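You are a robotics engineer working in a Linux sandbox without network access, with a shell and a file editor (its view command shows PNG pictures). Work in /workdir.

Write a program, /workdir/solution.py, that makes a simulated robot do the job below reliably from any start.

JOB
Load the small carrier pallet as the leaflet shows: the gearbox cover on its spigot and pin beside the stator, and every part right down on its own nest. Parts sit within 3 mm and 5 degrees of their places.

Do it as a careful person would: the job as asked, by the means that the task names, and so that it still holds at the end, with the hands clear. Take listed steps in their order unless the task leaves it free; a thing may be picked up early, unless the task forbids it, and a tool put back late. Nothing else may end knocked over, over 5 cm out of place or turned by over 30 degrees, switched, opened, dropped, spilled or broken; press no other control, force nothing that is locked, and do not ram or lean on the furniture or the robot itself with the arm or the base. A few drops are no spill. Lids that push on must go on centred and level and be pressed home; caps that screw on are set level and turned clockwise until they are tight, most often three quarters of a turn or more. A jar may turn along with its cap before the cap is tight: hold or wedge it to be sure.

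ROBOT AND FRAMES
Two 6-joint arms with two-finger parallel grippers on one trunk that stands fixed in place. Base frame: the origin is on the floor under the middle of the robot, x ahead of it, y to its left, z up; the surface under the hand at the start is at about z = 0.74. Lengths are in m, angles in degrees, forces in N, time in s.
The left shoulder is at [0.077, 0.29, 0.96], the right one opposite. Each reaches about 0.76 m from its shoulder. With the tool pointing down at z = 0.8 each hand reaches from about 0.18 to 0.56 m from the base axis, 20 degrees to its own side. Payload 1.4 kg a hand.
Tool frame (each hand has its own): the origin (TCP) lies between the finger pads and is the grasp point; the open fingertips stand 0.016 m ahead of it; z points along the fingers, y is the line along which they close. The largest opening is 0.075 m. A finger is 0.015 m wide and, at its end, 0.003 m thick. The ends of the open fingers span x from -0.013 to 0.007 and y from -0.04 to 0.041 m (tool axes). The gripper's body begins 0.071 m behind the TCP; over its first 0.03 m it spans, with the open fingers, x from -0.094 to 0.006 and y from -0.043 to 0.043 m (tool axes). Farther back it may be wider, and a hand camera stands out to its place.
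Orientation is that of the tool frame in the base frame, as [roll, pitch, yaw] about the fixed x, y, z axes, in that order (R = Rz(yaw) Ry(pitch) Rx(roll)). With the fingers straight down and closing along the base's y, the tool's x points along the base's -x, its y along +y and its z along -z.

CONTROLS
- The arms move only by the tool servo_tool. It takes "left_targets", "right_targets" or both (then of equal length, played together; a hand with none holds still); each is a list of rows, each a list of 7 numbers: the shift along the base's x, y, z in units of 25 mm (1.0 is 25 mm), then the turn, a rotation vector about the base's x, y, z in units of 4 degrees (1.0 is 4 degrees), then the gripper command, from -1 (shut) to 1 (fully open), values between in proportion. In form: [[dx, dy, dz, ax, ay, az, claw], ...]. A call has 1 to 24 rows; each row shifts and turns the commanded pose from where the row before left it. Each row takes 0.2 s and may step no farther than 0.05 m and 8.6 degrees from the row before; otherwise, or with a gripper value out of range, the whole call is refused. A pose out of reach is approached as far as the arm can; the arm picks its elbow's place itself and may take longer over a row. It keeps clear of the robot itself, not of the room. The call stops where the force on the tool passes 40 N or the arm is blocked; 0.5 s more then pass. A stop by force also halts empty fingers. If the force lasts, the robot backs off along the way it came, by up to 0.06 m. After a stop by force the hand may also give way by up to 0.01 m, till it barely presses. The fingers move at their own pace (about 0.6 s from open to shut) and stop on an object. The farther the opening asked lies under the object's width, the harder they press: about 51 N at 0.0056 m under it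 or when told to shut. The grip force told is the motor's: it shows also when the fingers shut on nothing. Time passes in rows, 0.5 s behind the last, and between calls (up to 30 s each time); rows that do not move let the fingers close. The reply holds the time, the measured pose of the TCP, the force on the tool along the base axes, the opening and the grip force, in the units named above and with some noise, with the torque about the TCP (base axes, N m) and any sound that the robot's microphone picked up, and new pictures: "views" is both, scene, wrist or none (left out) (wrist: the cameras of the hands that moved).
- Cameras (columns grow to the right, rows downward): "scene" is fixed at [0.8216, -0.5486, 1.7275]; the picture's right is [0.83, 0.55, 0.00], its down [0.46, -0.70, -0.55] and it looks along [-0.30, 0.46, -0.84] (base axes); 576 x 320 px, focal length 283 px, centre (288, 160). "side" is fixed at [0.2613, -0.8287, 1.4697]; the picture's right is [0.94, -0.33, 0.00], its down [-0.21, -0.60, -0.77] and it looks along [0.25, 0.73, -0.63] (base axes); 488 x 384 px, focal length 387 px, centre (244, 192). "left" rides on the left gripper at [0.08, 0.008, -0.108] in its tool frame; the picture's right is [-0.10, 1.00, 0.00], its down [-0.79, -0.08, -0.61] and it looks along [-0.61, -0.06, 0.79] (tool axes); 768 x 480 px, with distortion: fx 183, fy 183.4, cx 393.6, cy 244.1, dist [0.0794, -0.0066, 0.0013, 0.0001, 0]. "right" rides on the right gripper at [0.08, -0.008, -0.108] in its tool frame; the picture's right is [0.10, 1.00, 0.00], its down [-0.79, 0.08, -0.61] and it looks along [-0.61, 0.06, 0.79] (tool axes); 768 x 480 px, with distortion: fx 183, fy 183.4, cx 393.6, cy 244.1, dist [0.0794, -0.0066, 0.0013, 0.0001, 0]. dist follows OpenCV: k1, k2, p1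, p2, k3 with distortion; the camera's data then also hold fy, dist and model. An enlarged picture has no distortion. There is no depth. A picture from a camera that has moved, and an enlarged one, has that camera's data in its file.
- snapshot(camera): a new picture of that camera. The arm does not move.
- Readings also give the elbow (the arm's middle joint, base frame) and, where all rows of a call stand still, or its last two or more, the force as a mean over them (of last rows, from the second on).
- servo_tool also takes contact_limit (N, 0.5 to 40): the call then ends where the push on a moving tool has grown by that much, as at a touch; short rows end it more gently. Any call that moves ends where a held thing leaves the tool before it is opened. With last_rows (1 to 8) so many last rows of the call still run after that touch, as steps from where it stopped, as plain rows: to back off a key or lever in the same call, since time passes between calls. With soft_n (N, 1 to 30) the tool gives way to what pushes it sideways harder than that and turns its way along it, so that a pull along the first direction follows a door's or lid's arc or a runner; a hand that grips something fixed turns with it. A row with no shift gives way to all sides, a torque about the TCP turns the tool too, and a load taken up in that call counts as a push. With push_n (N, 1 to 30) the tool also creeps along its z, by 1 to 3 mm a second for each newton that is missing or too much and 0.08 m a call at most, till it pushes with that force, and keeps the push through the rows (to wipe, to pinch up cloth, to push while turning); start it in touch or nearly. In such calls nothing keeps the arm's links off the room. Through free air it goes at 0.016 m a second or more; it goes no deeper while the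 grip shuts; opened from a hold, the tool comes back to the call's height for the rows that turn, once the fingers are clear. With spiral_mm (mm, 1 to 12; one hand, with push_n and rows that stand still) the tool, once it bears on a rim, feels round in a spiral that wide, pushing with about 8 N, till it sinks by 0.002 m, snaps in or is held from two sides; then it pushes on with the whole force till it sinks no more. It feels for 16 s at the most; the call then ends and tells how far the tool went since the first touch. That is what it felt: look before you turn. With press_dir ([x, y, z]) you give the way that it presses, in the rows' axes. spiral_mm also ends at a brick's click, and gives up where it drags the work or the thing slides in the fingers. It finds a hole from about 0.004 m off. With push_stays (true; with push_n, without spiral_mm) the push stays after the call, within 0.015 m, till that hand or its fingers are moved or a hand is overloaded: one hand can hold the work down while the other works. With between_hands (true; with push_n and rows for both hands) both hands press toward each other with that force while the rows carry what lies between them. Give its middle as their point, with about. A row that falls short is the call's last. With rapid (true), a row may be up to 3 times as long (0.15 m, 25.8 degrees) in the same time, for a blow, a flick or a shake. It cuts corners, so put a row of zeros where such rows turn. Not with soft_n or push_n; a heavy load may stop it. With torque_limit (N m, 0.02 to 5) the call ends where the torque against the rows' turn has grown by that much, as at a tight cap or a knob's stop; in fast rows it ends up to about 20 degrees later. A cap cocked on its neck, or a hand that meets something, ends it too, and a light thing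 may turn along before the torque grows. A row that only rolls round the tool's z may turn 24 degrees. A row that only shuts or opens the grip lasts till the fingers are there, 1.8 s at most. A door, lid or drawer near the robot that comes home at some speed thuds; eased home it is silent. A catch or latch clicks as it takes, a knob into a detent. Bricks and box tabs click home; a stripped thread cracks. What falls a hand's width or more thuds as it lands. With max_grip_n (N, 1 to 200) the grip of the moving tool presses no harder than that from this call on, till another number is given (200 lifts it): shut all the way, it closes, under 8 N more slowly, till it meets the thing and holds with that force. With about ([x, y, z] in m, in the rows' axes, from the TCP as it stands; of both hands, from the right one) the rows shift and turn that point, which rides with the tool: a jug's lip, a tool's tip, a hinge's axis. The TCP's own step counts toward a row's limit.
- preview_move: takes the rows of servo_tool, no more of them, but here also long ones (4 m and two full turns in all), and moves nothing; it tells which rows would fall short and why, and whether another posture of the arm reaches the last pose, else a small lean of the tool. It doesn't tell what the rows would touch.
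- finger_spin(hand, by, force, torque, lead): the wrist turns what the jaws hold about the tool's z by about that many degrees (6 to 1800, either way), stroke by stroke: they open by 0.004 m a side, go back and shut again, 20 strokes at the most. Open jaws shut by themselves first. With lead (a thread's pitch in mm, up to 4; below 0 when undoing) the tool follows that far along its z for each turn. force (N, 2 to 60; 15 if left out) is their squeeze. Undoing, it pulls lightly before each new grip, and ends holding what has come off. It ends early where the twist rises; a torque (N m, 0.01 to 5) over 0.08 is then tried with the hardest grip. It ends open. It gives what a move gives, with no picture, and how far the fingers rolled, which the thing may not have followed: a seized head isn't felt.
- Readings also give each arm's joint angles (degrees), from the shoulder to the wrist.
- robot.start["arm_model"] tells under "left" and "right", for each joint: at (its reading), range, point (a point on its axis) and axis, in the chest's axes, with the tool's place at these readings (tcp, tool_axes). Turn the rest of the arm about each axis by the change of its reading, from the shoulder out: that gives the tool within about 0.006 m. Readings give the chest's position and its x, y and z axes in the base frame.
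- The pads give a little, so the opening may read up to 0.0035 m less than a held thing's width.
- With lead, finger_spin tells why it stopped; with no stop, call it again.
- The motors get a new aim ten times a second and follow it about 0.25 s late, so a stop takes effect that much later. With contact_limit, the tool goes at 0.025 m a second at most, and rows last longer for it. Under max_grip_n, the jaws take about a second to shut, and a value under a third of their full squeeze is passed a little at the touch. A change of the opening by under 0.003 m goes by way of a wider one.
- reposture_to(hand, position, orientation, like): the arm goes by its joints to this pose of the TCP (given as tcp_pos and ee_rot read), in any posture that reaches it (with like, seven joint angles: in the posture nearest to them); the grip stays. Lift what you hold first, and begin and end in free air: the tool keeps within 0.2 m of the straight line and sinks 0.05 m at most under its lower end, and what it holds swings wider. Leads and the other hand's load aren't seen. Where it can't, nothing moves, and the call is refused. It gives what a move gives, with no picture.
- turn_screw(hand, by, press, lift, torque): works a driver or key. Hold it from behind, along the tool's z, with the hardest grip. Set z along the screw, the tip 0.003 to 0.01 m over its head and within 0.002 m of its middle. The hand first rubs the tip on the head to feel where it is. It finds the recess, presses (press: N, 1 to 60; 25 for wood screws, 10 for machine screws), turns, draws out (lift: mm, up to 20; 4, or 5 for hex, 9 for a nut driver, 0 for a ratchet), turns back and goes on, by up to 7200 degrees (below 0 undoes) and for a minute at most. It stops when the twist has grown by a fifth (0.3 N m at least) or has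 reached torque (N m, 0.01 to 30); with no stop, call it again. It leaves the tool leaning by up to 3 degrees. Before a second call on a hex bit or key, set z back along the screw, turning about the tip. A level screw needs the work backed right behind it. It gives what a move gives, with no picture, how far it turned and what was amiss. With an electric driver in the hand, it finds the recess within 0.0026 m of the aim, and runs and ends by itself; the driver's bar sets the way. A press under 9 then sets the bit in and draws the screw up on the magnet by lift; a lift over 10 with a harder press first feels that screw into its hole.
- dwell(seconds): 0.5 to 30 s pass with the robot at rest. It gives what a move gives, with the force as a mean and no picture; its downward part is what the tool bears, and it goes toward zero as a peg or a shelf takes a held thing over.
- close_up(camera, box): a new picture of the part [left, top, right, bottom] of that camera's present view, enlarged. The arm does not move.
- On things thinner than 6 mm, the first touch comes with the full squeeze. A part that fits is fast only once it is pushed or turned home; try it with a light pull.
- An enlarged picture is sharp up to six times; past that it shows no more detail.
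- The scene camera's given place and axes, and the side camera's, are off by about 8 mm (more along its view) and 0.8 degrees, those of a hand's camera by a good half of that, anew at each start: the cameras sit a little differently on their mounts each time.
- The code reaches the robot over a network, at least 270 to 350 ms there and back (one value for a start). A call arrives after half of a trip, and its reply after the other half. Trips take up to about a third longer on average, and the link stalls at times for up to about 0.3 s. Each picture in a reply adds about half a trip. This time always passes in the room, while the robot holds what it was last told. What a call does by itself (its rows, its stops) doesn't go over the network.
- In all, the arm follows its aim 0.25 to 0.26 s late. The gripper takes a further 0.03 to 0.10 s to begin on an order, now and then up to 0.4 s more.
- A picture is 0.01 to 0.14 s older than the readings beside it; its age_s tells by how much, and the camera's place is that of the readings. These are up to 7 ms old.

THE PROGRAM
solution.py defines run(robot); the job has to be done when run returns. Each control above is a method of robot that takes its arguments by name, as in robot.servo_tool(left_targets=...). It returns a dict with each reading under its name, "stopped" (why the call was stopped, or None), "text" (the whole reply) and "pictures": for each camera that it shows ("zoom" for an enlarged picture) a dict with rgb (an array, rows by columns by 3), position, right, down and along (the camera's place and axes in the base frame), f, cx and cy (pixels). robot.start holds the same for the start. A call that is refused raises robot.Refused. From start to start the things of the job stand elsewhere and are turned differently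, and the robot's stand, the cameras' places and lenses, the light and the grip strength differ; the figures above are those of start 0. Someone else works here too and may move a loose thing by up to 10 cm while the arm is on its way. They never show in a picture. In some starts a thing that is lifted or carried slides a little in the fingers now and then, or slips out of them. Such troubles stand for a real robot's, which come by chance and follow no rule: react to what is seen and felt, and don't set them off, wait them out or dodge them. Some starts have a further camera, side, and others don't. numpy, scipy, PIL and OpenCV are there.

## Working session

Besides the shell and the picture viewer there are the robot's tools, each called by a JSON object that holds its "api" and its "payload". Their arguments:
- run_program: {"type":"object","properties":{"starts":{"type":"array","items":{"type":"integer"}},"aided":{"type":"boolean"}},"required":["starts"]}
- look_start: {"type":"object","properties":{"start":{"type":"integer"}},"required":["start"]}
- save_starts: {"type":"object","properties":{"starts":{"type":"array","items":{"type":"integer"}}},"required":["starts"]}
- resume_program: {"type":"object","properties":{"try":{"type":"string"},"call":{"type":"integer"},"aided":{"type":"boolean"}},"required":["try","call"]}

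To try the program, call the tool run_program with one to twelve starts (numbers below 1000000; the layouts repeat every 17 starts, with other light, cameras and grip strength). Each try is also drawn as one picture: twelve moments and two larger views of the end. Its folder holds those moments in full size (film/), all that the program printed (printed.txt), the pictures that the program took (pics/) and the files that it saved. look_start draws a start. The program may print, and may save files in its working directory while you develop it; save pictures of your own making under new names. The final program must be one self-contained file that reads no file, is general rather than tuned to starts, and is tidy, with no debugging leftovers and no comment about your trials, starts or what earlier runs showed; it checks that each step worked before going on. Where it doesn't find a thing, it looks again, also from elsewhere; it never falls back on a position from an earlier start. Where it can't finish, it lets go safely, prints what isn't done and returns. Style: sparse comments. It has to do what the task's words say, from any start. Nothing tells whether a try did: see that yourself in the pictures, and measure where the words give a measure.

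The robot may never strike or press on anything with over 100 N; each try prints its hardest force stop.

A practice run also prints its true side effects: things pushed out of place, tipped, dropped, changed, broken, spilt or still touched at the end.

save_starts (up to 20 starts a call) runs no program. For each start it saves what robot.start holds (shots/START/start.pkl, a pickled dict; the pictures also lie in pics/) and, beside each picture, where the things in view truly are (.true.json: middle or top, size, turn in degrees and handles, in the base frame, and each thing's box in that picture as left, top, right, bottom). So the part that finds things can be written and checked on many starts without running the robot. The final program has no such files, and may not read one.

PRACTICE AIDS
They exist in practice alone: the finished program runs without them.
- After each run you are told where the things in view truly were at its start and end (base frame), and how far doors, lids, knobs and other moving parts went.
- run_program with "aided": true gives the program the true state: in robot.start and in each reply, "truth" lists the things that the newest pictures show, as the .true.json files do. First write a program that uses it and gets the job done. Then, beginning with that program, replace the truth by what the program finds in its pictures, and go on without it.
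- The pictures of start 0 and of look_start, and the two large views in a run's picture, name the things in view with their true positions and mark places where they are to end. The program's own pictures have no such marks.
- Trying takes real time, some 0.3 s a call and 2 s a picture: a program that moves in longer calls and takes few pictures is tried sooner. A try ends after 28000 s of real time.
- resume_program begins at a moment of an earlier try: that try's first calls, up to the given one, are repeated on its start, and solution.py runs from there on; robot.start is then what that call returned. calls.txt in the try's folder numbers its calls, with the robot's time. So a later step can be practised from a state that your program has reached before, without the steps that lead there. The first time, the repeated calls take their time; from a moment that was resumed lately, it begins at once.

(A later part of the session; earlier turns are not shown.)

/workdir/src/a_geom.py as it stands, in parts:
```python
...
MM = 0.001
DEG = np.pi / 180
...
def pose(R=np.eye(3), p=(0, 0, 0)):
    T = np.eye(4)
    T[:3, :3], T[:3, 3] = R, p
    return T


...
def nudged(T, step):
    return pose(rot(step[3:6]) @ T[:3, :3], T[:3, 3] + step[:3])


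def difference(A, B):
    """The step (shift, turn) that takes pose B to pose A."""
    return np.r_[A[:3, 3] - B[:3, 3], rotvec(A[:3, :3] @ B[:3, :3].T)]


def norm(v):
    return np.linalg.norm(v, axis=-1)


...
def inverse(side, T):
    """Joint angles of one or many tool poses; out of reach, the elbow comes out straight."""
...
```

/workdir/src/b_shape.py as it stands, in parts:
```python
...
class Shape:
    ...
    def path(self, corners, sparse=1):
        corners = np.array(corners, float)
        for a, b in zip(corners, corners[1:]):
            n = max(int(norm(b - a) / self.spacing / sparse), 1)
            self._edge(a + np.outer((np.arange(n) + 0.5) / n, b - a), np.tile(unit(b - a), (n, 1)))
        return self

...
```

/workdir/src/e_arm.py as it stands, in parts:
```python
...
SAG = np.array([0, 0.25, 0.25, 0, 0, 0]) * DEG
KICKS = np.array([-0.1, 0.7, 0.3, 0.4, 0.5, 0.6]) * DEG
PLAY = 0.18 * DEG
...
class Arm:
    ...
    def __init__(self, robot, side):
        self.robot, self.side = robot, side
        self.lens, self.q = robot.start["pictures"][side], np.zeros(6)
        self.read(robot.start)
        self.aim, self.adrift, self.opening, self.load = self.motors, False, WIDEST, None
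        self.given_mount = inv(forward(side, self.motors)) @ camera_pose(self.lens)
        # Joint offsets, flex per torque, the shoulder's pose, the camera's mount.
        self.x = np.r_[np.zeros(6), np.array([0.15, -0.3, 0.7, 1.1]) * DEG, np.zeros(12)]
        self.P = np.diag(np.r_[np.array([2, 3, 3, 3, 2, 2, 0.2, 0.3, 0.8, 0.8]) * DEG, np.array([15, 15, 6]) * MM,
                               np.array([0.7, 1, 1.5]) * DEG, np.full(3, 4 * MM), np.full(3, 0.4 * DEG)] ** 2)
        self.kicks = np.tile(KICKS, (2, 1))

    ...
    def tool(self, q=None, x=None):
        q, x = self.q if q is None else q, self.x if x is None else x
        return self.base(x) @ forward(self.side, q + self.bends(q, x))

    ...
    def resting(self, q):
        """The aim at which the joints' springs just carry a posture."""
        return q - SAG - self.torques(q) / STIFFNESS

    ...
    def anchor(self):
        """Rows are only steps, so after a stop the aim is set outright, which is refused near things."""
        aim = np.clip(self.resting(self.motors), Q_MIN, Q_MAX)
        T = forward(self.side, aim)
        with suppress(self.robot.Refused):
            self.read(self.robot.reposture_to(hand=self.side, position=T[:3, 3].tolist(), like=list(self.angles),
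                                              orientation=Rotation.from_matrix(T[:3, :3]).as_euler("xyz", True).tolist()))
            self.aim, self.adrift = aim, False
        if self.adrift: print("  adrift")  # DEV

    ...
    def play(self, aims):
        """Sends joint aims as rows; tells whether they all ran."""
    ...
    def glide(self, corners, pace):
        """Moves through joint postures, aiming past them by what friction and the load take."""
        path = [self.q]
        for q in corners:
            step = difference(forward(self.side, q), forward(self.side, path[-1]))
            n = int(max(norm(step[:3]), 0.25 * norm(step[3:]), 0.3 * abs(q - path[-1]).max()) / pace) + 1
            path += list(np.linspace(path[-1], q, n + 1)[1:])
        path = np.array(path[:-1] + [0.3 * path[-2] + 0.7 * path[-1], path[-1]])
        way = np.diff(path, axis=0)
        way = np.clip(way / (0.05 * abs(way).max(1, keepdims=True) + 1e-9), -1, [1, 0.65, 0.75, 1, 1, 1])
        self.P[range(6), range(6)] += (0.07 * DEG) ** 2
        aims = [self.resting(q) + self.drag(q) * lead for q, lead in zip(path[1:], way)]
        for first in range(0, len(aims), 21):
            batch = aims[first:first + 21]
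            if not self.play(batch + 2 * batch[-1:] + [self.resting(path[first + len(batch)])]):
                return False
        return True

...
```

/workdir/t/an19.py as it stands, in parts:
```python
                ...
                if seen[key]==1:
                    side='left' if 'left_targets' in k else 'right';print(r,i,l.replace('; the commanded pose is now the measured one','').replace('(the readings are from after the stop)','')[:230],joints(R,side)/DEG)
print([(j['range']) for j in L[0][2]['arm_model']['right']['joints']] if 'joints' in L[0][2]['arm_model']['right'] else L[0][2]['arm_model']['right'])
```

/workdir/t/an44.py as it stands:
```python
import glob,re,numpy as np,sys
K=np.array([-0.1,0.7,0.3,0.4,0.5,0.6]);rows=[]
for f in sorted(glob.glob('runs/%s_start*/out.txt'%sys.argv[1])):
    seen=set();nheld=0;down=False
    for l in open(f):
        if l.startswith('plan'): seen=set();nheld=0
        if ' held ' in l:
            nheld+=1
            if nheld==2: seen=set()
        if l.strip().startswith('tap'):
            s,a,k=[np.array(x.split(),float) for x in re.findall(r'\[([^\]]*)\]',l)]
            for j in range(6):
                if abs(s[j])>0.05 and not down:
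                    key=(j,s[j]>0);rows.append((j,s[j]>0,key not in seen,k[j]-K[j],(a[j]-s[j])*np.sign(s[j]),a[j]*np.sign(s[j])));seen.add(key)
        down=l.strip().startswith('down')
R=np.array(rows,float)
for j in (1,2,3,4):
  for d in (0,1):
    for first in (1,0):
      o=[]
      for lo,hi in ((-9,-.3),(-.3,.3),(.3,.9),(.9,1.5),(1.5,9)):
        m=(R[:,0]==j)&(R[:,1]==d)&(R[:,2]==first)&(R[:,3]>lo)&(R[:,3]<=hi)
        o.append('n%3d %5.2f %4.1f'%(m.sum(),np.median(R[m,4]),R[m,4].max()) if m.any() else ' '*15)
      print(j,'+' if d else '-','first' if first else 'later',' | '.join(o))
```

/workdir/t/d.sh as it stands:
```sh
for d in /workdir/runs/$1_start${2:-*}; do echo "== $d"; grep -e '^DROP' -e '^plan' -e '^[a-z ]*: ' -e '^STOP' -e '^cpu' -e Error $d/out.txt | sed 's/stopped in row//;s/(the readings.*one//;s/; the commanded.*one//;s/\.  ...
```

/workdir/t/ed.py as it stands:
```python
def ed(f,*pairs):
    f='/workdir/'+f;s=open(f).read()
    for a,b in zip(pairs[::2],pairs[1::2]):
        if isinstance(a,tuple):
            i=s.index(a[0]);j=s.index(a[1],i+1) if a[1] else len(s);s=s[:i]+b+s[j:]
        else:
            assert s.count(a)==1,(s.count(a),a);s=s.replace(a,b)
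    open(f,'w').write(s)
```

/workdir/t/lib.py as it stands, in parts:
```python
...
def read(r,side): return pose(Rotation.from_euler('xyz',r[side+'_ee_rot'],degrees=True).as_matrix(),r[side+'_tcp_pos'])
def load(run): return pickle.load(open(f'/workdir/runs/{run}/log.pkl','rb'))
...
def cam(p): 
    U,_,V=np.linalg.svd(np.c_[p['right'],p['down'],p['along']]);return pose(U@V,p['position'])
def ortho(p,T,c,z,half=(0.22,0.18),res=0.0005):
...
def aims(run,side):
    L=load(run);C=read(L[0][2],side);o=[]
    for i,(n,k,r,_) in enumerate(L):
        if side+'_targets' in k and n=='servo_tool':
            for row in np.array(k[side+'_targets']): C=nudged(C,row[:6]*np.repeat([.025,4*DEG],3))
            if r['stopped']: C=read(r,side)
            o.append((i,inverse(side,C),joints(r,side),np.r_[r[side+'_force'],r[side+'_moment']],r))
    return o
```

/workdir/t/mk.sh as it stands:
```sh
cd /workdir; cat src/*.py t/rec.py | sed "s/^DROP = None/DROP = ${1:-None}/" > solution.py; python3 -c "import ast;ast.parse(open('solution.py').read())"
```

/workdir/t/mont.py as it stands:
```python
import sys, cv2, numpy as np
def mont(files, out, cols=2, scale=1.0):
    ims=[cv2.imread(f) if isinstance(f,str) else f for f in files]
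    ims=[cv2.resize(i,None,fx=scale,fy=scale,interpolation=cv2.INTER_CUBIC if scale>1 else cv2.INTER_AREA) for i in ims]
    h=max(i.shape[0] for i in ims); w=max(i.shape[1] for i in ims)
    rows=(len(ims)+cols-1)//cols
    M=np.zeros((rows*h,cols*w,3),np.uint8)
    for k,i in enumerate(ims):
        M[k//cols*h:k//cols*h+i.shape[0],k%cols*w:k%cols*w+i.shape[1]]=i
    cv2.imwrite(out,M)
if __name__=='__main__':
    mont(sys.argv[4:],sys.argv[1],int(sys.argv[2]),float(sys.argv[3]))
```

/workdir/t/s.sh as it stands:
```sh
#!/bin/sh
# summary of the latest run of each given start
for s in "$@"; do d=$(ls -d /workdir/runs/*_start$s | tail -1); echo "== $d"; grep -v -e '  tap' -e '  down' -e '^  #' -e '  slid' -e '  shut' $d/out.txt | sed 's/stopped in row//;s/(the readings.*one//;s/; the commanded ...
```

{"api": "run_program", "payload": {"starts": [209,210,211,212,219,221,223,230,234]}}

```text
start 209: the program ran to its end; ended at 882 s after 456 calls; force stops 0; side effects: none; picture: runs/040_start209/film.png
truly, at the start (base frame, m): small gearbox cover middle [0.771, 0.369, 0.763], turned 20.0 degrees; small wound stator middle [0.708, -0.357, 0.762], turned 38.0 degrees; small end shield middle [0.494, 0.352, 0.756], turned 36.0 degrees; small drive gear middle [0.3, -0.2, 0.753], turned 152.0 degrees; pinion shaft middle [0.296, -0.368, 0.77], turned -163.0 degrees; finished rotor middle [0.334, -0.064, 0.782], turned -144.0 degrees; wide sealed bearing middle [0.403, -0.518, 0.747], turned -77.0 degrees; narrow sealed bearing middle [0.438, -0.246, 0.745], turned 101.0 degrees; small carrier pallet middle [0.57, 0.0, 0.766], turned -90.0 degrees
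truly, at the end (base frame, m): small gearbox cover middle [0.64, 0.083, 0.801], turned -90.0 degrees; small wound stator middle [0.638, -0.105, 0.789], turned -90.0 degrees; small end shield middle [0.496, 0.118, 0.79], turned -90.0 degrees; small drive gear middle [0.518, 0.008, 0.783], turned 139.0 degrees; pinion shaft middle [0.454, 0.008, 0.794], turned -83.0 degrees; finished rotor middle [0.486, -0.07, 0.806], turned -161.0 degrees; wide sealed bearing middle [0.52, -0.148, 0.777], turned -25.0 degrees; narrow sealed bearing middle [0.456, -0.148, 0.775], turned 98.0 degrees
5 check pinion m0.59 n187 [-0.1  0.1  0.3 -0.2  0.1  0.1]
The pallet is loaded.

start 210: the program ran to its end; ended at 1176 s after 572 calls; force stops 0; side effects: none; picture: runs/040_start210/film.png
truly, at the start (base frame, m): small gearbox cover middle [0.68, 0.312, 0.763], turned 9.0 degrees; small wound stator middle [0.723, -0.399, 0.762], turned -82.0 degrees; small end shield middle [0.426, 0.239, 0.756], turned 62.0 degrees; small drive gear middle [0.313, -0.269, 0.753], turned 67.0 degrees; pinion shaft middle [0.281, -0.371, 0.77], turned -24.0 degrees; finished rotor middle [0.453, -0.366, 0.766], turned 91.0 degrees; wide sealed bearing middle [0.521, -0.532, 0.747], turned -68.0 degrees; narrow sealed bearing middle [0.413, -0.285, 0.745], turned -148.0 degrees; small carrier pallet middle [0.57, -0.05, 0.766], turned -90.0 degrees
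truly, at the end (base frame, m): small gearbox cover middle [0.64, 0.033, 0.801], turned -90.0 degrees; small wound stator middle [0.64, -0.155, 0.789], turned -89.0 degrees; small end shield middle [0.496, 0.068, 0.79], turned -90.0 degrees; small drive gear middle [0.518, -0.042, 0.783], turned 80.0 degrees; pinion shaft middle [0.454, -0.042, 0.794], turned 61.0 degrees; finished rotor middle [0.486, -0.12, 0.806], turned -97.0 degrees; wide sealed bearing middle [0.52, -0.198, 0.777], turned -27.0 degrees; narrow sealed bearing middle [0.456, -0.198, 0.775], turned -136.0 degrees
narrow bearing m0.69 n205 [ 0.   0.2 -0.5 -0.2  0.8  0. ]
The pallet is loaded.

start 211: the program ran to its end; ended at 730 s after 385 calls; force stops 0; side effects: none; picture: runs/040_start211/film.png
truly, at the start (base frame, m): small gearbox cover middle [0.617, 0.323, 0.763], turned -84.0 degrees; small wound stator middle [0.635, -0.512, 0.762], turned 13.0 degrees; small end shield middle [0.398, 0.247, 0.756], turned 145.0 degrees; small drive gear middle [0.459, -0.358, 0.753], turned 77.0 degrees; pinion shaft middle [0.426, -0.273, 0.77], turned -85.0 degrees; finished rotor middle [0.411, -0.514, 0.782], turned 125.0 degrees; wide sealed bearing middle [0.373, -0.186, 0.747], turned -178.0 degrees; narrow sealed bearing middle [0.377, -0.359, 0.745], turned -45.0 degrees; small carrier pallet middle [0.57, -0.05, 0.766], turned -90.0 degrees
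truly, at the end (base frame, m): small gearbox cover middle [0.64, 0.034, 0.801], turned -90.0 degrees; small wound stator middle [0.64, -0.155, 0.789], turned -89.0 degrees; small end shield middle [0.496, 0.068, 0.79], turned -90.0 degrees; small drive gear middle [0.518, -0.042, 0.783], turned 115.0 degrees; pinion shaft middle [0.454, -0.042, 0.794], turned -55.0 degrees; finished rotor middle [0.486, -0.12, 0.806], turned 178.0 degrees; wide sealed bearing middle [0.52, -0.198, 0.777], turned 176.0 degrees; narrow sealed bearing middle [0.456, -0.198, 0.775], turned -18.0 degrees
narrow bearing m0.76 n206 [-0.1  0.  -0.8 -0.1  0.6  0. ]
The pallet is loaded.

start 212: the program ran to its end; ended at 832 s after 427 calls; force stops 0; side effects: none; picture: runs/040_start212/film.png
truly, at the start (base frame, m): small gearbox cover middle [0.727, 0.443, 0.763], turned -72.0 degrees; small wound stator middle [0.712, -0.332, 0.762], turned -63.0 degrees; small end shield middle [0.288, 0.389, 0.756], turned 84.0 degrees; small drive gear middle [0.407, -0.23, 0.753], turned -6.0 degrees; pinion shaft middle [0.366, -0.397, 0.77], turned -121.0 degrees; finished rotor middle [0.526, -0.212, 0.782], turned 3.0 degrees; wide sealed bearing middle [0.456, -0.493, 0.747], turned 2.0 degrees; narrow sealed bearing middle [0.388, -0.326, 0.745], turned 29.0 degrees; small carrier pallet middle [0.57, 0.05, 0.766], turned -90.0 degrees
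truly, at the end (base frame, m): small gearbox cover middle [0.64, 0.133, 0.801], turned -90.0 degrees; small wound stator middle [0.64, -0.055, 0.789], turned -90.0 degrees; small end shield middle [0.496, 0.168, 0.79], turned -90.0 degrees; small drive gear middle [0.518, 0.058, 0.783], turned 22.0 degrees; pinion shaft middle [0.454, 0.058, 0.794], turned 25.0 degrees; finished rotor middle [0.486, -0.02, 0.806], turned 85.0 degrees; wide sealed bearing middle [0.52, -0.098, 0.777], turned -13.0 degrees; narrow sealed bearing middle [0.456, -0.098, 0.775], turned 53.0 degrees
narrow bearing m0.74 n205 [-0.2  0.4 -0.3 -0.   0.6 -0. ]
The pallet is loaded.

start 219: the program ran to its end; ended at 922 s after 470 calls; force stops 1, the hardest at 40 N; side effects: none; picture: runs/040_start219/film.png
truly, at the start (base frame, m): small gearbox cover middle [0.792, 0.352, 0.763], turned -7.0 degrees; small wound stator middle [0.75, -0.362, 0.762], turned -133.0 degrees; small end shield middle [0.383, 0.281, 0.756], turned -30.0 degrees; small drive gear middle [0.406, -0.188, 0.753], turned -176.0 degrees; pinion shaft middle [0.375, -0.372, 0.77], turned 9.0 degrees; finished rotor middle [0.539, -0.287, 0.782], turned -154.0 degrees; wide sealed bearing middle [0.521, -0.409, 0.747], turned -67.0 degrees; narrow sealed bearing middle [0.563, -0.521, 0.745], turned -39.0 degrees; small carrier pallet middle [0.62, 0.0, 0.766], turned -90.0 degrees
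truly, at the end (base frame, m): small gearbox cover middle [0.69, 0.083, 0.801], turned -90.0 degrees; small wound stator middle [0.689, -0.104, 0.789], turned -90.0 degrees; small end shield middle [0.546, 0.118, 0.79], turned -90.0 degrees; small drive gear middle [0.568, 0.008, 0.783], turned -163.0 degrees; pinion shaft middle [0.504, 0.008, 0.794], turned 57.0 degrees; finished rotor middle [0.536, -0.07, 0.806], turned -161.0 degrees; wide sealed bearing middle [0.57, -0.148, 0.777], turned -39.0 degrees; narrow sealed bearing middle [0.506, -0.148, 0.775], turned 8.0 degrees
narrow bearing m0.78 n203 [-0.1  0.3 -0.6 -0.2  0.4  0. ]
The pallet is loaded.

start 221: the program ran to its end; ended at 1012 s after 545 calls; force stops 0; side effects: none; picture: runs/040_start221/film.png
truly, at the start (base frame, m): small gearbox cover middle [0.705, 0.401, 0.763], turned -121.0 degrees; small wound stator middle [0.763, -0.279, 0.762], turned -50.0 degrees; small end shield middle [0.516, 0.432, 0.756], turned 89.0 degrees; small drive gear middle [0.354, -0.143, 0.753], turned 139.0 degrees; pinion shaft middle [0.469, -0.273, 0.77], turned -132.0 degrees; finished rotor middle [0.376, -0.295, 0.782], turned 0.0 degrees; wide sealed bearing middle [0.392, -0.439, 0.747], turned -6.0 degrees; narrow sealed bearing middle [0.468, -0.395, 0.745], turned -79.0 degrees; small carrier pallet middle [0.57, 0.05, 0.766], turned -90.0 degrees
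truly, at the end (base frame, m): small gearbox cover middle [0.64, 0.134, 0.801], turned -90.0 degrees; small wound stator middle [0.638, -0.055, 0.789], turned -90.0 degrees; small end shield middle [0.496, 0.168, 0.79], turned -90.0 degrees; small drive gear middle [0.518, 0.058, 0.783], turned 165.0 degrees; pinion shaft middle [0.454, 0.058, 0.794], turned -92.0 degrees; finished rotor middle [0.486, -0.02, 0.806], turned 27.0 degrees; wide sealed bearing middle [0.52, -0.098, 0.777], turned 19.0 degrees; narrow sealed bearing middle [0.456, -0.098, 0.775], turned -38.0 degrees
narrow bearing m0.78 n203 [ 0.2  0.5 -0.3 -0.2  0.6 -0. ]
The pallet is loaded.

start 223: the program ran to its end; ended at 836 s after 420 calls; force stops 0; side effects: none; picture: runs/040_start223/film.png
truly, at the start (base frame, m): small gearbox cover middle [0.752, 0.369, 0.763], turned 27.0 degrees; small wound stator middle [0.794, -0.38, 0.762], turned -121.0 degrees; small end shield middle [0.468, 0.305, 0.756], turned 155.0 degrees; small drive gear middle [0.349, -0.206, 0.753], turned 139.0 degrees; pinion shaft middle [0.454, -0.443, 0.77], turned -102.0 degrees; finished rotor middle [0.408, -0.055, 0.782], turned 164.0 degrees; wide sealed bearing middle [0.496, -0.266, 0.747], turned -143.0 degrees; narrow sealed bearing middle [0.516, -0.376, 0.745], turned 120.0 degrees; small carrier pallet middle [0.62, 0.0, 0.766], turned -90.0 degrees
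truly, at the end (base frame, m): small gearbox cover middle [0.69, 0.084, 0.801], turned -90.0 degrees; small wound stator middle [0.688, -0.105, 0.789], turned -90.0 degrees; small end shield middle [0.546, 0.118, 0.79], turned -90.0 degrees; small drive gear middle [0.568, 0.008, 0.783], turned 152.0 degrees; pinion shaft middle [0.504, 0.008, 0.794], turned -46.0 degrees; finished rotor middle [0.536, -0.07, 0.806], turned 163.0 degrees; wide sealed bearing middle [0.57, -0.148, 0.777], turned -133.0 degrees; narrow sealed bearing middle [0.506, -0.148, 0.775], turned 149.0 degrees
narrow bearing m0.74 n203 [ 0.3  1.1 -0.4 -0.4  0.7 -0. ]
The pallet is loaded.

start 230: the program ran to its end; ended at 902 s after 461 calls; force stops 0; side effects: none; picture: runs/040_start230/film.png
truly, at the start (base frame, m): small gearbox cover middle [0.625, 0.557, 0.763], turned 81.0 degrees; small wound stator middle [0.776, -0.168, 0.762], turned -171.0 degrees; small end shield middle [0.38, 0.478, 0.756], turned -170.0 degrees; small drive gear middle [0.333, 0.002, 0.753], turned -44.0 degrees; pinion shaft middle [0.501, -0.325, 0.77], turned 54.0 degrees; finished rotor middle [0.574, -0.37, 0.782], turned -95.0 degrees; wide sealed bearing middle [0.31, -0.305, 0.747], turned 119.0 degrees; narrow sealed bearing middle [0.444, -0.272, 0.745], turned -89.0 degrees; small carrier pallet middle [0.57, 0.15, 0.766], turned -90.0 degrees
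truly, at the end (base frame, m): small gearbox cover middle [0.64, 0.233, 0.801], turned -90.0 degrees; small wound stator middle [0.639, 0.047, 0.789], turned -89.0 degrees; small end shield middle [0.496, 0.269, 0.79], turned -90.0 degrees; small drive gear middle [0.518, 0.158, 0.783], turned -15.0 degrees; pinion shaft middle [0.454, 0.158, 0.794], turned 109.0 degrees; finished rotor middle [0.486, 0.08, 0.806], turned -46.0 degrees; wide sealed bearing middle [0.52, 0.002, 0.777], turned -167.0 degrees; narrow sealed bearing middle [0.456, 0.002, 0.775], turned -56.0 degrees
0 check pinion m0.72 n188 [ 0.5  0.1 -0.  -0.3  0.1  0.3]
The pallet is loaded.

start 234: the program ran to its end; ended at 1011 s after 511 calls; force stops 1, the hardest at 40 N; side effects: none; picture: runs/040_start234/film.png
truly, at the start (base frame, m): small gearbox cover middle [0.774, 0.434, 0.763], turned 35.0 degrees; small wound stator middle [0.787, -0.33, 0.762], turned -144.0 degrees; small end shield middle [0.499, 0.376, 0.756], turned -52.0 degrees; small drive gear middle [0.5, -0.262, 0.753], turned 154.0 degrees; pinion shaft middle [0.39, -0.056, 0.77], turned 153.0 degrees; finished rotor middle [0.402, -0.36, 0.782], turned -21.0 degrees; wide sealed bearing middle [0.54, -0.488, 0.747], turned 148.0 degrees; narrow sealed bearing middle [0.374, -0.266, 0.745], turned -46.0 degrees; small carrier pallet middle [0.62, 0.05, 0.766], turned -90.0 degrees
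truly, at the end (base frame, m): small gearbox cover middle [0.69, 0.134, 0.801], turned -90.0 degrees; small wound stator middle [0.689, -0.055, 0.789], turned -90.0 degrees; small end shield middle [0.546, 0.168, 0.79], turned -90.0 degrees; small drive gear middle [0.568, 0.058, 0.783], turned -176.0 degrees; pinion shaft middle [0.504, 0.058, 0.794], turned 172.0 degrees; finished rotor middle [0.536, -0.02, 0.806], turned 16.0 degrees; wide sealed bearing middle [0.57, -0.098, 0.777], turned -168.0 degrees; narrow sealed bearing middle [0.506, -0.098, 0.775], turned -27.0 degrees
9 check pinion m0.59 n179 [ 0.4 -0.  -0.1 -0.3  0.4  0.2]
The pallet is loaded.
```

```bash
cd /workdir; N=60 t/s.sh 209 210 211 212 219 221 223 230 234 | grep -v -e '^plan' -e '^cpu' -e adrift -e 'is loaded' -e 'settle [89] ' | cut -c1-110; for s in 219 234; do grep -B6 -A2 'passed its limit' runs/040_start$s/out.txt | cut -c1-120; done
```

```text
== /workdir/runs/040_start209
STOP  11 (right hand): the held thing left the tool [-23.5 18.5 129.8 -2.2 -26 -28.6]
stator: it slipped out of the fingers
== /workdir/runs/040_start210
  settle 13 [-0.6 0.5 2 0.1 0.3 0 ]
  settle 11 [0.5 1.2 0.6 -0.2 -0.3 0.2]
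STOP  10 (right hand): the arm was blocked [-7.6 65.9 54.5 14.1 -13.4 -17.6]
STOP  16 (right hand): the held thing left the tool [14.7 47.1 65.6 12.6 7.5 1.8]
stator: it slipped out of the fingers
  settle 18 [-3.4 -0.2 -7.7 -0.3 1.4 0.6]
stator: the fingers do not get round it
STOP  24 (right hand): the arm was blocked [10.5 32.7 77.7 14.9 6.7 4.2]
STOP  20 (right hand): the arm was blocked [14.6 37.3 105.2 -21.1 15.1 6.6]
STOP  21 (right hand): the arm was blocked [14.6 37.6 104.9 -20.6 15.4 6.6]
stator: the arm's way is blocked
  settle 16 [2.2 -0.1 2 -0.2 1.3 0.5]
STOP  10 (right hand): the arm was blocked [-3 68.6 50.7 10.7 -20.6 -2.9]
STOP  24 (right hand): the arm was blocked [12 31.3 79.6 13.5 10.1 4.8]
== /workdir/runs/040_start211
== /workdir/runs/040_start212
STOP  10 (right hand): the held thing left the tool [-23 32.2 107.7 24.7 0.4 0 ]
wide bearing: it slipped out of the fingers
pinion: it is not where it was
== /workdir/runs/040_start219
  hooked [1.1 1.3 1.6 -0.4 -0.4 0 ] [7 77 44 7 1 -84.] 52
  pulled [-4.2 2.1 -5.7 0.2 1.1 0 ] [0.2 0.6 0.8 3.5 -0.4 0.8]
STOP  2 (left hand): the force on the tool passed its limit at 40 N  [-3.2 69.9 57.8 -0.5 -32.7 -16.2]
rotor: it is not where it was
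== /workdir/runs/040_start221
  hooked [-1.3 -0.8 -2.1 0.2 0.5 -0.1] [-3 78 43 10 -1 90.] 50
  pulled [-3.1 -2.8 -7.1 -0.2 1.1 -0.5] [-0.2 1.6 0.9 5.9 0.6 -0.7]
wide bearing: it is not where it was
== /workdir/runs/040_start223
  hooked [-0.9 -1.2 -5.2 0.3 0.3 -0 ] [-11 80 44 -7 -3 84.] 59
  pulled [-5.5 -3.1 -6.2 0.3 1.4 -0.5] [-0.3 1.2 1.4 6.2 0.3 -0.8]
  settle 10 [0.8 0.6 -0.8 -0 0.5 0 ]
== /workdir/runs/040_start230
  hooked [-0.1 -2.3 -3.3 0.3 0.4 -0.2] [5 79 44 1 -5 86.] 54
  pulled [-6.1 -5.2 -8.9 0.1 1.7 -0.4] [-0.5 1.2 1.9 5.9 -0 -0.9]
== /workdir/runs/040_start234
STOP  2 (right hand): the force on the tool passed its limit at 40 N  [-6.2 78.1 43.9 2.5 -1.1 90 ]
  hooked [-1.9 -0 -4.3 0.2 1 0.1] [-7 78 44 2 -2 90.] 52
  pulled [-4.8 -3.1 -6.7 0.1 1.2 -0.7] [-0.2 1.2 1.5 5.9 0.5 -0.6]
stator: it has turned too far in the fingers
  settle 10 [2.1 0.8 4.8 0.5 -1.2 0 ]
  #69 seek 0.60 cover m0.60 n637 [0.8 0.6 -0.2 0.2 -0.2 -0. ]
plan cover 7.4/4.5 here 2.2 left tilt 60 [0. 40.] [69. 105. 38. 0.] [-4. 69. 57. 0. -33. -17.] [-10. 65. 55. 6. 33. 27.]
  #71 sight cover m0.56 n497 [0.4 -0.8 -0.8 -0. 0. -0.1]
      tap [-0.1 0.7 0. -0. 0. -0. ] [-0.1 0.3 0.1 -0.1 -0. -0. ] [-0.1 0.7 0.3 0.4 0.5 0.6]
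  #74 sight cover m0.53 n507 [0.3 -1.4 0.4 0.2 -0.3 -0.2]
  slid [-3.4 -1.9 -11.5 0. 1.2 -0. ]
STOP stopped in row 2 (left hand): the force on the tool passed its limit at 40 N (the readings are from after the stop)
      tap [-0.2 -0.5 -0. 0.4 -0. -0. ] [-0.2 -0.6 -0. 0.4 -0. -0. ] [-0.1 0.7 0.3 0.4 0.5 0.6]
  shut [-0.1 -0.2 -0.8 -0.1 0.2 0. ] 39.1
      tap [-0. 0.3 0. -0.3 -0.1 -0. ] [0. 0.5 0.1 -0.5 -0.1 -0. ] [-0.1 1.6 -0.4 -0.5 0. 0.5]
   down 0 [-0.3 0.2 0.3 0. 0.2 -0. ]
  #137 pallet m0.66 n393 [0.1 -0.1 -0.1 0. 0.1 -0.1]
  #138 sight cover m0.52 n558 [0.2 0. -0.7 -0.2 0.1 -0. ]
plan stator inf/inf here inf
  #144 sight stator m0.79 n499 [1.6 -4.7 -1.7 0.1 0.3 -0.5]
STOP stopped in row 2 (right hand): the force on the tool passed its limit at 40 N (the readings are from after the stop
      tap [-0.1 0.4 0.2 0.7 -0. 0. ] [-0. -0. 0.6 -0. 0. 0.1] [-0.1 0.7 0.3 0.4 0.5 0.6]
      tap [-0. 0.2 0. 0.2 -0. 0. ] [0. 0.1 -0.2 -0.1 -0. -0. ] [-0.1 1.1 0.3 0.8 0.5 0.6]
```

```bash
cd /workdir; awk '/plan stator/{f=1} /plan gear/{f=0} f' runs/040_start210/out.txt | grep -v -e ' tap' -e ' down' -e pallet | sed 's/(the readings.*one//;s/; the commanded.*one//' | cut -c1-135 | head -60; python3 - <<'E'
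exec(open('t/lib.py').read())
L=load('040_start210')
for i,(n,k,r,_) in enumerate(L):
    if r.get('stopped') and 'blocked' in r['stopped']:
        print(i,len(k['right_targets']),r['stopped'][:200],r['right_force'],r['right_tcp_pos'],round(r['clock']-[l[2]['clock'] for l in L[:i] if 'clock' in l[2]][-1],1))
E
```

```text
plan stator 4.1/3.8 here 2.1 right tilt 45 [42.5 26. ] [69. -105. 27. 0.] [-8. 65. 57. 8. -14. -18.] [21. 50. 80. 0. 11. 8.]
  #140 sight stator m0.73 n524 [4.7 -1.6 -0.9 0.1 -0.1 -0.5]
  #142 sight stator m0.68 n511 [-0.6 -0.3 -0.6 0.1 -0.1 -0.1]
  slid [-2.2 1.7 -8.9 0.1 1. 0.1]
  shut [-0.5 0.5 0.3 0.3 0.7 -0.1] 27.6
STOP stopped in row 10 (right hand): the arm was blocked [-7.6 65.9 54.5 14.1 -13.4 -17.6]
  #155 held w27.4 stator m0.64 n409 [1. 2.8 0.6 0.8 -2.1 0.6]
STOP stopped in row 16 (right hand): the held thing left the tool [14.7 47.1 65.6 12.6 7.5 1.8]
stator: it slipped out of the fingers
  #163 seek 0.67 stator m0.67 n576 [0.7 -0. -0.6 -0. 0.1 -0.4]
plan stator 5.8/4.4 here 2.7 right tilt 55 [42.5 26. ] [69. -105. 27. 0.] [-1. 66. 51. 17. -43. -20.] [19. 43. 99. -24. -1. -4.]
  #165 sight stator m0.63 n498 [9. -1.8 -0.8 -0. 0.1 -0.2]
  settle 8 [2.4 -1.2 5.4 -0.2 -0.8 0.1]
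  #175 sight stator m0.62 n451 [1.7 -0.6 0.2 0.1 -0.2 0. ]
  slid [0.9 3.1 2.6 -0.1 -0.3 0. ]
  settle 18 [-3.4 -0.2 -7.7 -0.3 1.4 0.6]
stator: the fingers do not get round it
plan stator 7.4/4.6 here 2.9 right tilt 60 [-42.5 26. ] [69. -105. 27. 0.] [-4. 71. 47. 7. -25. -4.] [15. 43. 104. -33. 17. 7.]
  #197 sight stator m0.66 n501 [-0.6 0.1 1.2 -0. 0.1 -0. ]
  #202 sight stator m0.66 n480 [-2.1 -0.1 -2. 0.1 0. -0. ]
  slid [-2.9 5.1 6.9 -0.2 0.7 0.5]
  shut [1.4 -1.5 0.1 -0.6 -0.2 -0.4] 27.6
  #214 held w27.6 stator m0.62 n280 [-0.6 -0.3 -1.2 -0.6 0.2 -1. ]
STOP stopped in row 24 (right hand): the arm was blocked [10.5 32.7 77.7 14.9 6.7 4.2]
STOP stopped in row 20 (right hand): the arm was blocked [14.6 37.3 105.2 -21.1 15.1 6.6]
STOP stopped in row 21 (right hand): the arm was blocked [14.6 37.6 104.9 -20.6 15.4 6.6]
stator: the arm's way is blocked
  #235 seek 0.70 stator m0.70 n575 [0.1 -0.1 -0.3 0.2 0.1 0. ]
plan stator 11.0/4.4 here 2.7 right tilt 60 [-42.5 26. ] [69. -105. 27. 0.] [-4. 70. 49. 8. -22. -4.] [15. 43. 104. -33. 17. 7.]
  #237 sight stator m0.69 n460 [4.4 2.6 -2.1 0.1 0.1 0.2]
  #242 sight stator m0.66 n485 [2. -1.5 0.2 0.1 -0.2 -0.2]
  slid [-0.8 2. 7.9 -0.1 0.5 0.5]
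  settle 16 [2.2 -0.1 2. -0.2 1.3 0.5]
  shut [2.8 -1.5 2. -0.5 1.3 0.2] 27.9
STOP stopped in row 10 (right hand): the arm was blocked [-3. 68.6 50.7 10.7 -20.6 -2.9]
  #268 held w27.7 stator m0.62 n284 [0.1 -0.1 -2.8 0.1 -2.1 -1.9]
STOP stopped in row 24 (right hand): the arm was blocked [12. 31.3 79.6 13.5 10.1 4.8]
  #272 held w26.7 stator m0.56 n387 [8.3 -0.5 -3.5 -1.6 -8. -3. ]
  #282 held w26.7 stator m0.56 n392 [0.1 0.2 0.3 0.4 -0.3 -0.2]
  #301 sight stator m0.62 n500 [-0.9 -0.5 -0.5 -0.1 0.2 0.1]
151 10 stopped in row 10 (right hand): the arm was blocked; the commanded pose is now the measured one [2.0, -1.0, -0.8] [0.7009, -0.3605, 0.7979] 3.5
215 24 stopped in row 24 (right hand): the arm was blocked; the commanded pose is now the measured one [0.1, -0.1, -3.1] [0.6363, -0.2076, 0.9792] 7.6
217 20 stopped in row 20 (right hand): the arm was blocked; the commanded pose is now the measured one [-0.4, -0.4, -3.1] [0.6072, -0.1957, 0.8522] 5.4
219 21 stopped in row 21 (right hand): the arm was blocked; the commanded pose is now the measured one [0.4, -0.6, -3.2] [0.6066, -0.1962, 0.8498] 5.6
261 10 stopped in row 10 (right hand): the arm was blocked; the commanded pose is now the measured one [1.2, -0.6, -1.7] [0.7192, -0.2776, 0.8069] 3.3
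269 24 stopped in row 24 (right hand): the arm was blocked; the commanded pose is now the measured one [-0.6, -0.8, -2.4] [0.6318, -0.2028, 0.984] 7.9
```

```bash
cd /workdir; cat > t/an45.py <<'E'
exec(open('t/lib.py').read())
out=[]
for d in sorted(glob.glob('runs/%s'%sys.argv[1])):
    run=d.split('/')[-1];L=load(run);cmd={s:read(L[0][2],s) for s in('left','right')}
    for i,(n,k,r,_) in enumerate(L):
        if n=='reposture_to': cmd[k['hand']]=pose(Rotation.from_euler('xyz',k['orientation'],degrees=True).as_matrix(),k['position'])
        if n=='servo_tool':
            s='left' if 'left_targets' in k else 'right'
            for row in k[s+'_targets']: cmd[s]=nudged(cmd[s],np.array(row[:6])*np.repeat([.025,4*DEG],3))
            m=difference(read(r,s),cmd[s]);b=bool(r.get('stopped')) and 'blocked' in r['stopped']
            if b or not r.get('stopped'): out.append((run,i,len(k[s+'_targets']),b,norm(m[:3])/MM,norm(m[3:])/DEG,norm(np.array(row[:3]))*25,norm(np.array(row[3:6]))*4,(inverse(s,cmd[s])-inverse(s,read(r,s)))/DEG))
            if r.get('stopped'): cmd[s]=read(r,s)
np.set_printoptions(precision=1)
print('blocked');[print(*o[:3],'%.0fmm %.1fdeg last row %.0f %.1f'%o[4:8],o[8]) for o in out if o[3]]
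ok=[o for o in out if not o[3]]
print('ok by mm');[print(*o[:3],'%.0fmm %.1fdeg last row %.0f %.1f'%o[4:8],o[8]) for o in sorted(ok,key=lambda o:-o[4])[:5]]
print('ok long');[print(*o[:3],'%.0fmm %.1fdeg last row %.0f %.1f'%o[4:8],o[8]) for o in sorted(ok,key=lambda o:-o[4]*(o[2]>3))[:5]]
print('ok by deg');[print(*o[:3],'%.0fmm %.1fdeg last row %.0f %.1f'%o[4:8],o[8]) for o in sorted(ok,key=lambda o:-o[5])[:3]]
E
python3 t/an45.py '0[34][09]_start*'
```

```text
blocked
030_start111 165 10 91mm 13.2deg last row 38 2.6 [-0.  -4.5 -0.8 -7.9 -0.7  0.9]
040_start210 151 10 86mm 12.3deg last row 37 2.6 [ 0.1 -4.7 -1.2 -6.1  0.1 -0.9]
040_start210 215 24 95mm 16.1deg last row 17 2.6 [ 0.1 -3.8 -2.7 -9.3 -0.3  1.8]
040_start210 217 20 84mm 15.5deg last row 16 1.0 [  0.2  -2.   -2.6 -10.4   0.4   1.7]
040_start210 219 21 87mm 16.1deg last row 16 0.8 [  0.2  -2.3  -2.4 -10.9   0.2   1.7]
040_start210 261 10 82mm 10.9deg last row 37 2.7 [-0.  -3.2 -3.6 -4.3 -2.6  1.3]
040_start210 269 24 95mm 16.3deg last row 17 2.6 [-0.1 -3.8 -2.7 -9.4 -0.1  1.7]
ok by mm
030_start105 124 10 83mm 11.3deg last row 38 2.6 [-0.1 -4.  -2.  -5.1 -0.4  0.9]
039_start205 155 10 83mm 11.9deg last row 39 2.7 [-0.  -4.2 -1.1 -6.3  0.2  0.8]
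039_start217 174 2 81mm 11.6deg last row 85 10.4 [-0.  -5.5  0.5 -6.4 -0.5 -0.4]
039_start207 120 10 81mm 11.1deg last row 38 2.7 [-0.  -3.9 -2.  -5.1 -0.3  0.9]
040_start223 157 10 79mm 11.0deg last row 39 2.7 [-0.  -4.2 -1.2 -5.5 -0.2  0.7]
ok long
030_start105 124 10 83mm 11.3deg last row 38 2.6 [-0.1 -4.  -2.  -5.1 -0.4  0.9]
039_start205 155 10 83mm 11.9deg last row 39 2.7 [-0.  -4.2 -1.1 -6.3  0.2  0.8]
039_start207 120 10 81mm 11.1deg last row 38 2.7 [-0.  -3.9 -2.  -5.1 -0.3  0.9]
040_start223 157 10 79mm 11.0deg last row 39 2.7 [-0.  -4.2 -1.2 -5.5 -0.2  0.7]
039_start217 172 10 78mm 12.1deg last row 37 2.6 [ 0.1 -4.  -1.3 -6.4 -0.7 -0.7]
ok by deg
039_start217 172 10 78mm 12.1deg last row 37 2.6 [ 0.1 -4.  -1.3 -6.4 -0.7 -0.7]
039_start205 155 10 83mm 11.9deg last row 39 2.7 [-0.  -4.2 -1.1 -6.3  0.2  0.8]
039_start208 125 10 73mm 11.7deg last row 37 2.6 [-0.1 -4.3  0.2 -7.3  0.4  0.7]
```

```bash
cd /workdir; python3 - <<'E'
exec(open('t/lib.py').read())
L=load('040_start210');np.set_printoptions(precision=1)
for i in [*range(149,157),*range(211,224),*range(268,275)]:
    n,k,r,_=L[i]
    if 'clock' in r: print(i,n[:6],len(k.get('right_targets',[])),r['clock'],np.array(r['right_tcp_pos'])*1000,inverse('right',read(r,'right'))/DEG,'STOP' if r['stopped'] else '',np.array(k.get('position',[]))*1000)
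    else: print(i,'pic',np.array(r['pictures']['zoom']['position'])*1000)
print(L[215][2]['text'][:600])
E
```

```text
149 servo_ 2 368.2 [ 710.1 -360.7  795.2] [ -7.7  66.3  56.4   8.4 -13.7 -17.5]  []
150 servo_ 3 369.9 [ 710.7 -361.3  795.7] [ -7.6  66.3  56.5   8.1 -13.4 -17.5]  []
151 servo_ 10 373.4 [ 700.9 -360.5  797.9] [ -7.7  65.9  54.5  14.2 -13.4 -17.6] STOP []
152 repost 0 374.4 [ 700.9 -360.7  799.8] [ -7.7  65.5  54.9  13.9 -13.4 -17.7]  [ 726.7 -365.3  845.4]
153 servo_ 2 375.7 [ 718.9 -361.6  830.3] [ -7.5  64.9  51.8  13.2 -13.4 -17.6]  []
154 servo_ 2 377.0 [ 710.2 -361.4  823.3] [ -7.6  64.8  51.9  15.7 -13.4 -17.7]  []
155 pic [ 582.5 -400.6  833.7]
156 servo_ 22 382.1 [ 676.  -157.4  925.7] [14.9 47.1 65.7 12.6  7.5  1.8] STOP []
211 servo_ 2 491.2 [ 720.7 -275.   825.6] [ -3.8  67.1  51.4   9.6 -25.2  -2.9]  []
212 servo_ 2 492.6 [ 720.6 -275.   825.3] [ -3.8  67.1  51.4   9.6 -25.2  -2.9]  []
213 servo_ 2 494.1 [ 718.5 -274.1  820.9] [ -3.8  67.3  51.5   9.9 -25.2  -2.9]  []
214 pic [ 592.1 -322.7  814.9]
215 servo_ 24 501.7 [ 636.3 -207.6  979.2] [10.7 32.7 77.6 14.9  6.7  4.2] STOP []
216 repost 0 503.0 [ 632.3 -208.3  972.2] [10.7 32.9 77.9 16.   6.7  4.2]  [ 652.2 -202.9 1026.9]
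217 servo_ 20 508.4 [ 607.2 -195.7  852.2] [ 14.7  37.3 105.2 -21.2  15.1   6.5] STOP []
218 repost 0 510.1 [ 604.1 -196.4  848.8] [ 14.8  37.3 105.3 -20.4  15.2   6.5]  [ 629.9 -189.2  898.4]
219 servo_ 21 515.7 [ 606.6 -196.2  849.8] [ 14.8  37.6 104.9 -20.7  15.3   6.6] STOP []
220 repost 0 517.6 [ 604.6 -197.3  847.3] [ 14.7  37.6 104.9 -20.   15.4   6.6]  [ 629.5 -189.5  895.6]
221 servo_ 24 523.6 [ 688.4 -269.2 1000.7] [ -2.8  50.8  42.   34.9 -22.5  -2.7]  []
222 servo_ 14 527.3 [ 724.2 -275.6  820.2] [ -3.8  69.2  47.9  11.4 -25.2  -3.3]  []
223 servo_ 2 528.6 [ 722.6 -276.5  810. ] [ -4.1  70.2  48.2  10.6 -26.1  -3.8]  []
268 pic [ 601.8 -323.2  828.6]
269 servo_ 24 624.4 [ 631.8 -202.8  984. ] [12.2 31.3 79.5 13.5 10.1  4.8] STOP []
270 repost 0 626.0 [ 626.3 -203.4  974.2] [12.2 31.6 79.9 15.  10.1  4.8]  [ 647.7 -198.2 1032.2]
271 servo_ 19 630.6 [ 622.9 -193.4  872.7] [ 14.7  37.3 102.7 -22.2  15.4   6.5]  []
272 pic [ 490.2 -196.9  849.3]
273 pic [ 490.3 -196.9  849.3]
274 servo_ 14 638.9 [ 626.9 -194.9  850.3] [ 12.7  40.9  95.8 -12.    9.2   6.6]  []
clock: 501.7
left_tcp_pos: [0.2074, 0.5114, 1.0618]
left_ee_rot: [-179.7, 15.1, -125.0]
left_force: [-0.3, 0.5, 0.4]
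left_moment: [0.02, 0.01, -0.01]
left_width: 0.0582
left_grip_force: 0.1
left_joint angles: [-55.3, -4.5, 0.0, 89.3, 80.2, 89.6, -0.3]
left_elbow: [0.0599, 0.2992, 1.223]
right_tcp_pos: [0.6363, -0.2076, 0.9792]
right_ee_rot: [-179.3, 55.0, -176.6]
right_force: [0.1, -0.1, -3.1]
right_moment: [-0.12, -0.22, -0.02]
right_width: 0.0276
right_grip_force: 58.5
right_joint angles: [10.7, 32.6, 0.0, 77.7, 14.9, 96.7, 4.2]
right_elbow: [0.2201, -0.27, 1.1819]
right joints allow a turn 
```

```bash
cd /workdir; python3 - <<'E'
import sys;sys.argv=['','0[34][09]']
exec(open('t/an44.py').read().split('for j in (1,2,3,4)')[0])
S=R[:,5]-R[:,4]
for j in (1,2,3):
  for d in (0,1):
      o=[]
      for lo,hi in ((0,.25),(.25,.45),(.45,.75),(.75,1.05),(1.05,9)):
        m=(R[:,0]==j)&(R[:,1]==d)&(R[:,2]==1)&(S>lo)&(S<=hi)&(abs(R[:,3])<.25)
        o.append('n%3d %5.2f %4.1f'%(m.sum(),np.median(R[m,4]),np.percentile(R[m,4],90)) if m.any() else ' '*15)
      print(j,'+' if d else '-',' | '.join(o))
E
```

```text
1 - n 76 -0.10  0.2 | n 68 -0.20  0.3 | n 40 -0.20  0.3 | n 12 -0.30  1.1 | n  6 -0.20  0.8
1 + n  8  0.20  0.4 | n 25  0.10  0.5 | n130  0.20  0.6 | n 84  0.40  0.9 | n  5  0.50  0.9
2 - n114  0.00  0.6 | n 19 -0.30  0.5 | n  2 -0.25 -0.2 |                 |                
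2 + n154  0.10  0.8 | n 14 -0.05  0.9 |                 |                 |                
3 - n 60  0.10  0.4 | n 75  0.00  0.6 | n 59  0.00  0.5 | n 15  0.00  0.2 | n 23 -0.60 -0.0
3 + n 76  0.10  0.5 | n 56  0.10  0.5 | n 24  0.05  0.4 | n  8  0.20  1.1 | n  7 -0.10  0.6
```

```bash
cd /workdir; cat src/*.py | grep -v '# DEV$' > t/final_v3.py; python3 - <<'E'
import sys;sys.path.insert(0,'t')
from ed import ed
ed('src/e_arm.py',"KICKS = np.array([-0.1, 0.7, 0.3, 0.4, 0.5, 0.6]) * DEG","KICKS = np.array([[-0.1, 0.8, 0.3, 0.4, 0.5, 0.6], [-0.1, 0.25, 0.2, 0.3, 0.5, 0.6]]) * DEG",
"self.kicks = np.tile(KICKS, (2, 1))","self.kicks = KICKS.copy()",
"""            batch = aims[first:first + 21]
            if not self.play(batch + 2 * batch[-1:] + [self.resting(path[first + len(batch)])]):
                return False
""","""            batch, end = aims[first:first + 21], path[:first + 22][-1]
            ran = self.play(batch + 2 * batch[-1:] + [self.resting(end)])
            # A heavy load alone can keep the arm so far behind its aim that it is told as blocked.
            if not ran and norm(difference(self.tool(), self.tool(end))[:3]) > 0.055:
                return False
""")
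E
sh t/mk.sh
```

```text
(no output)
```

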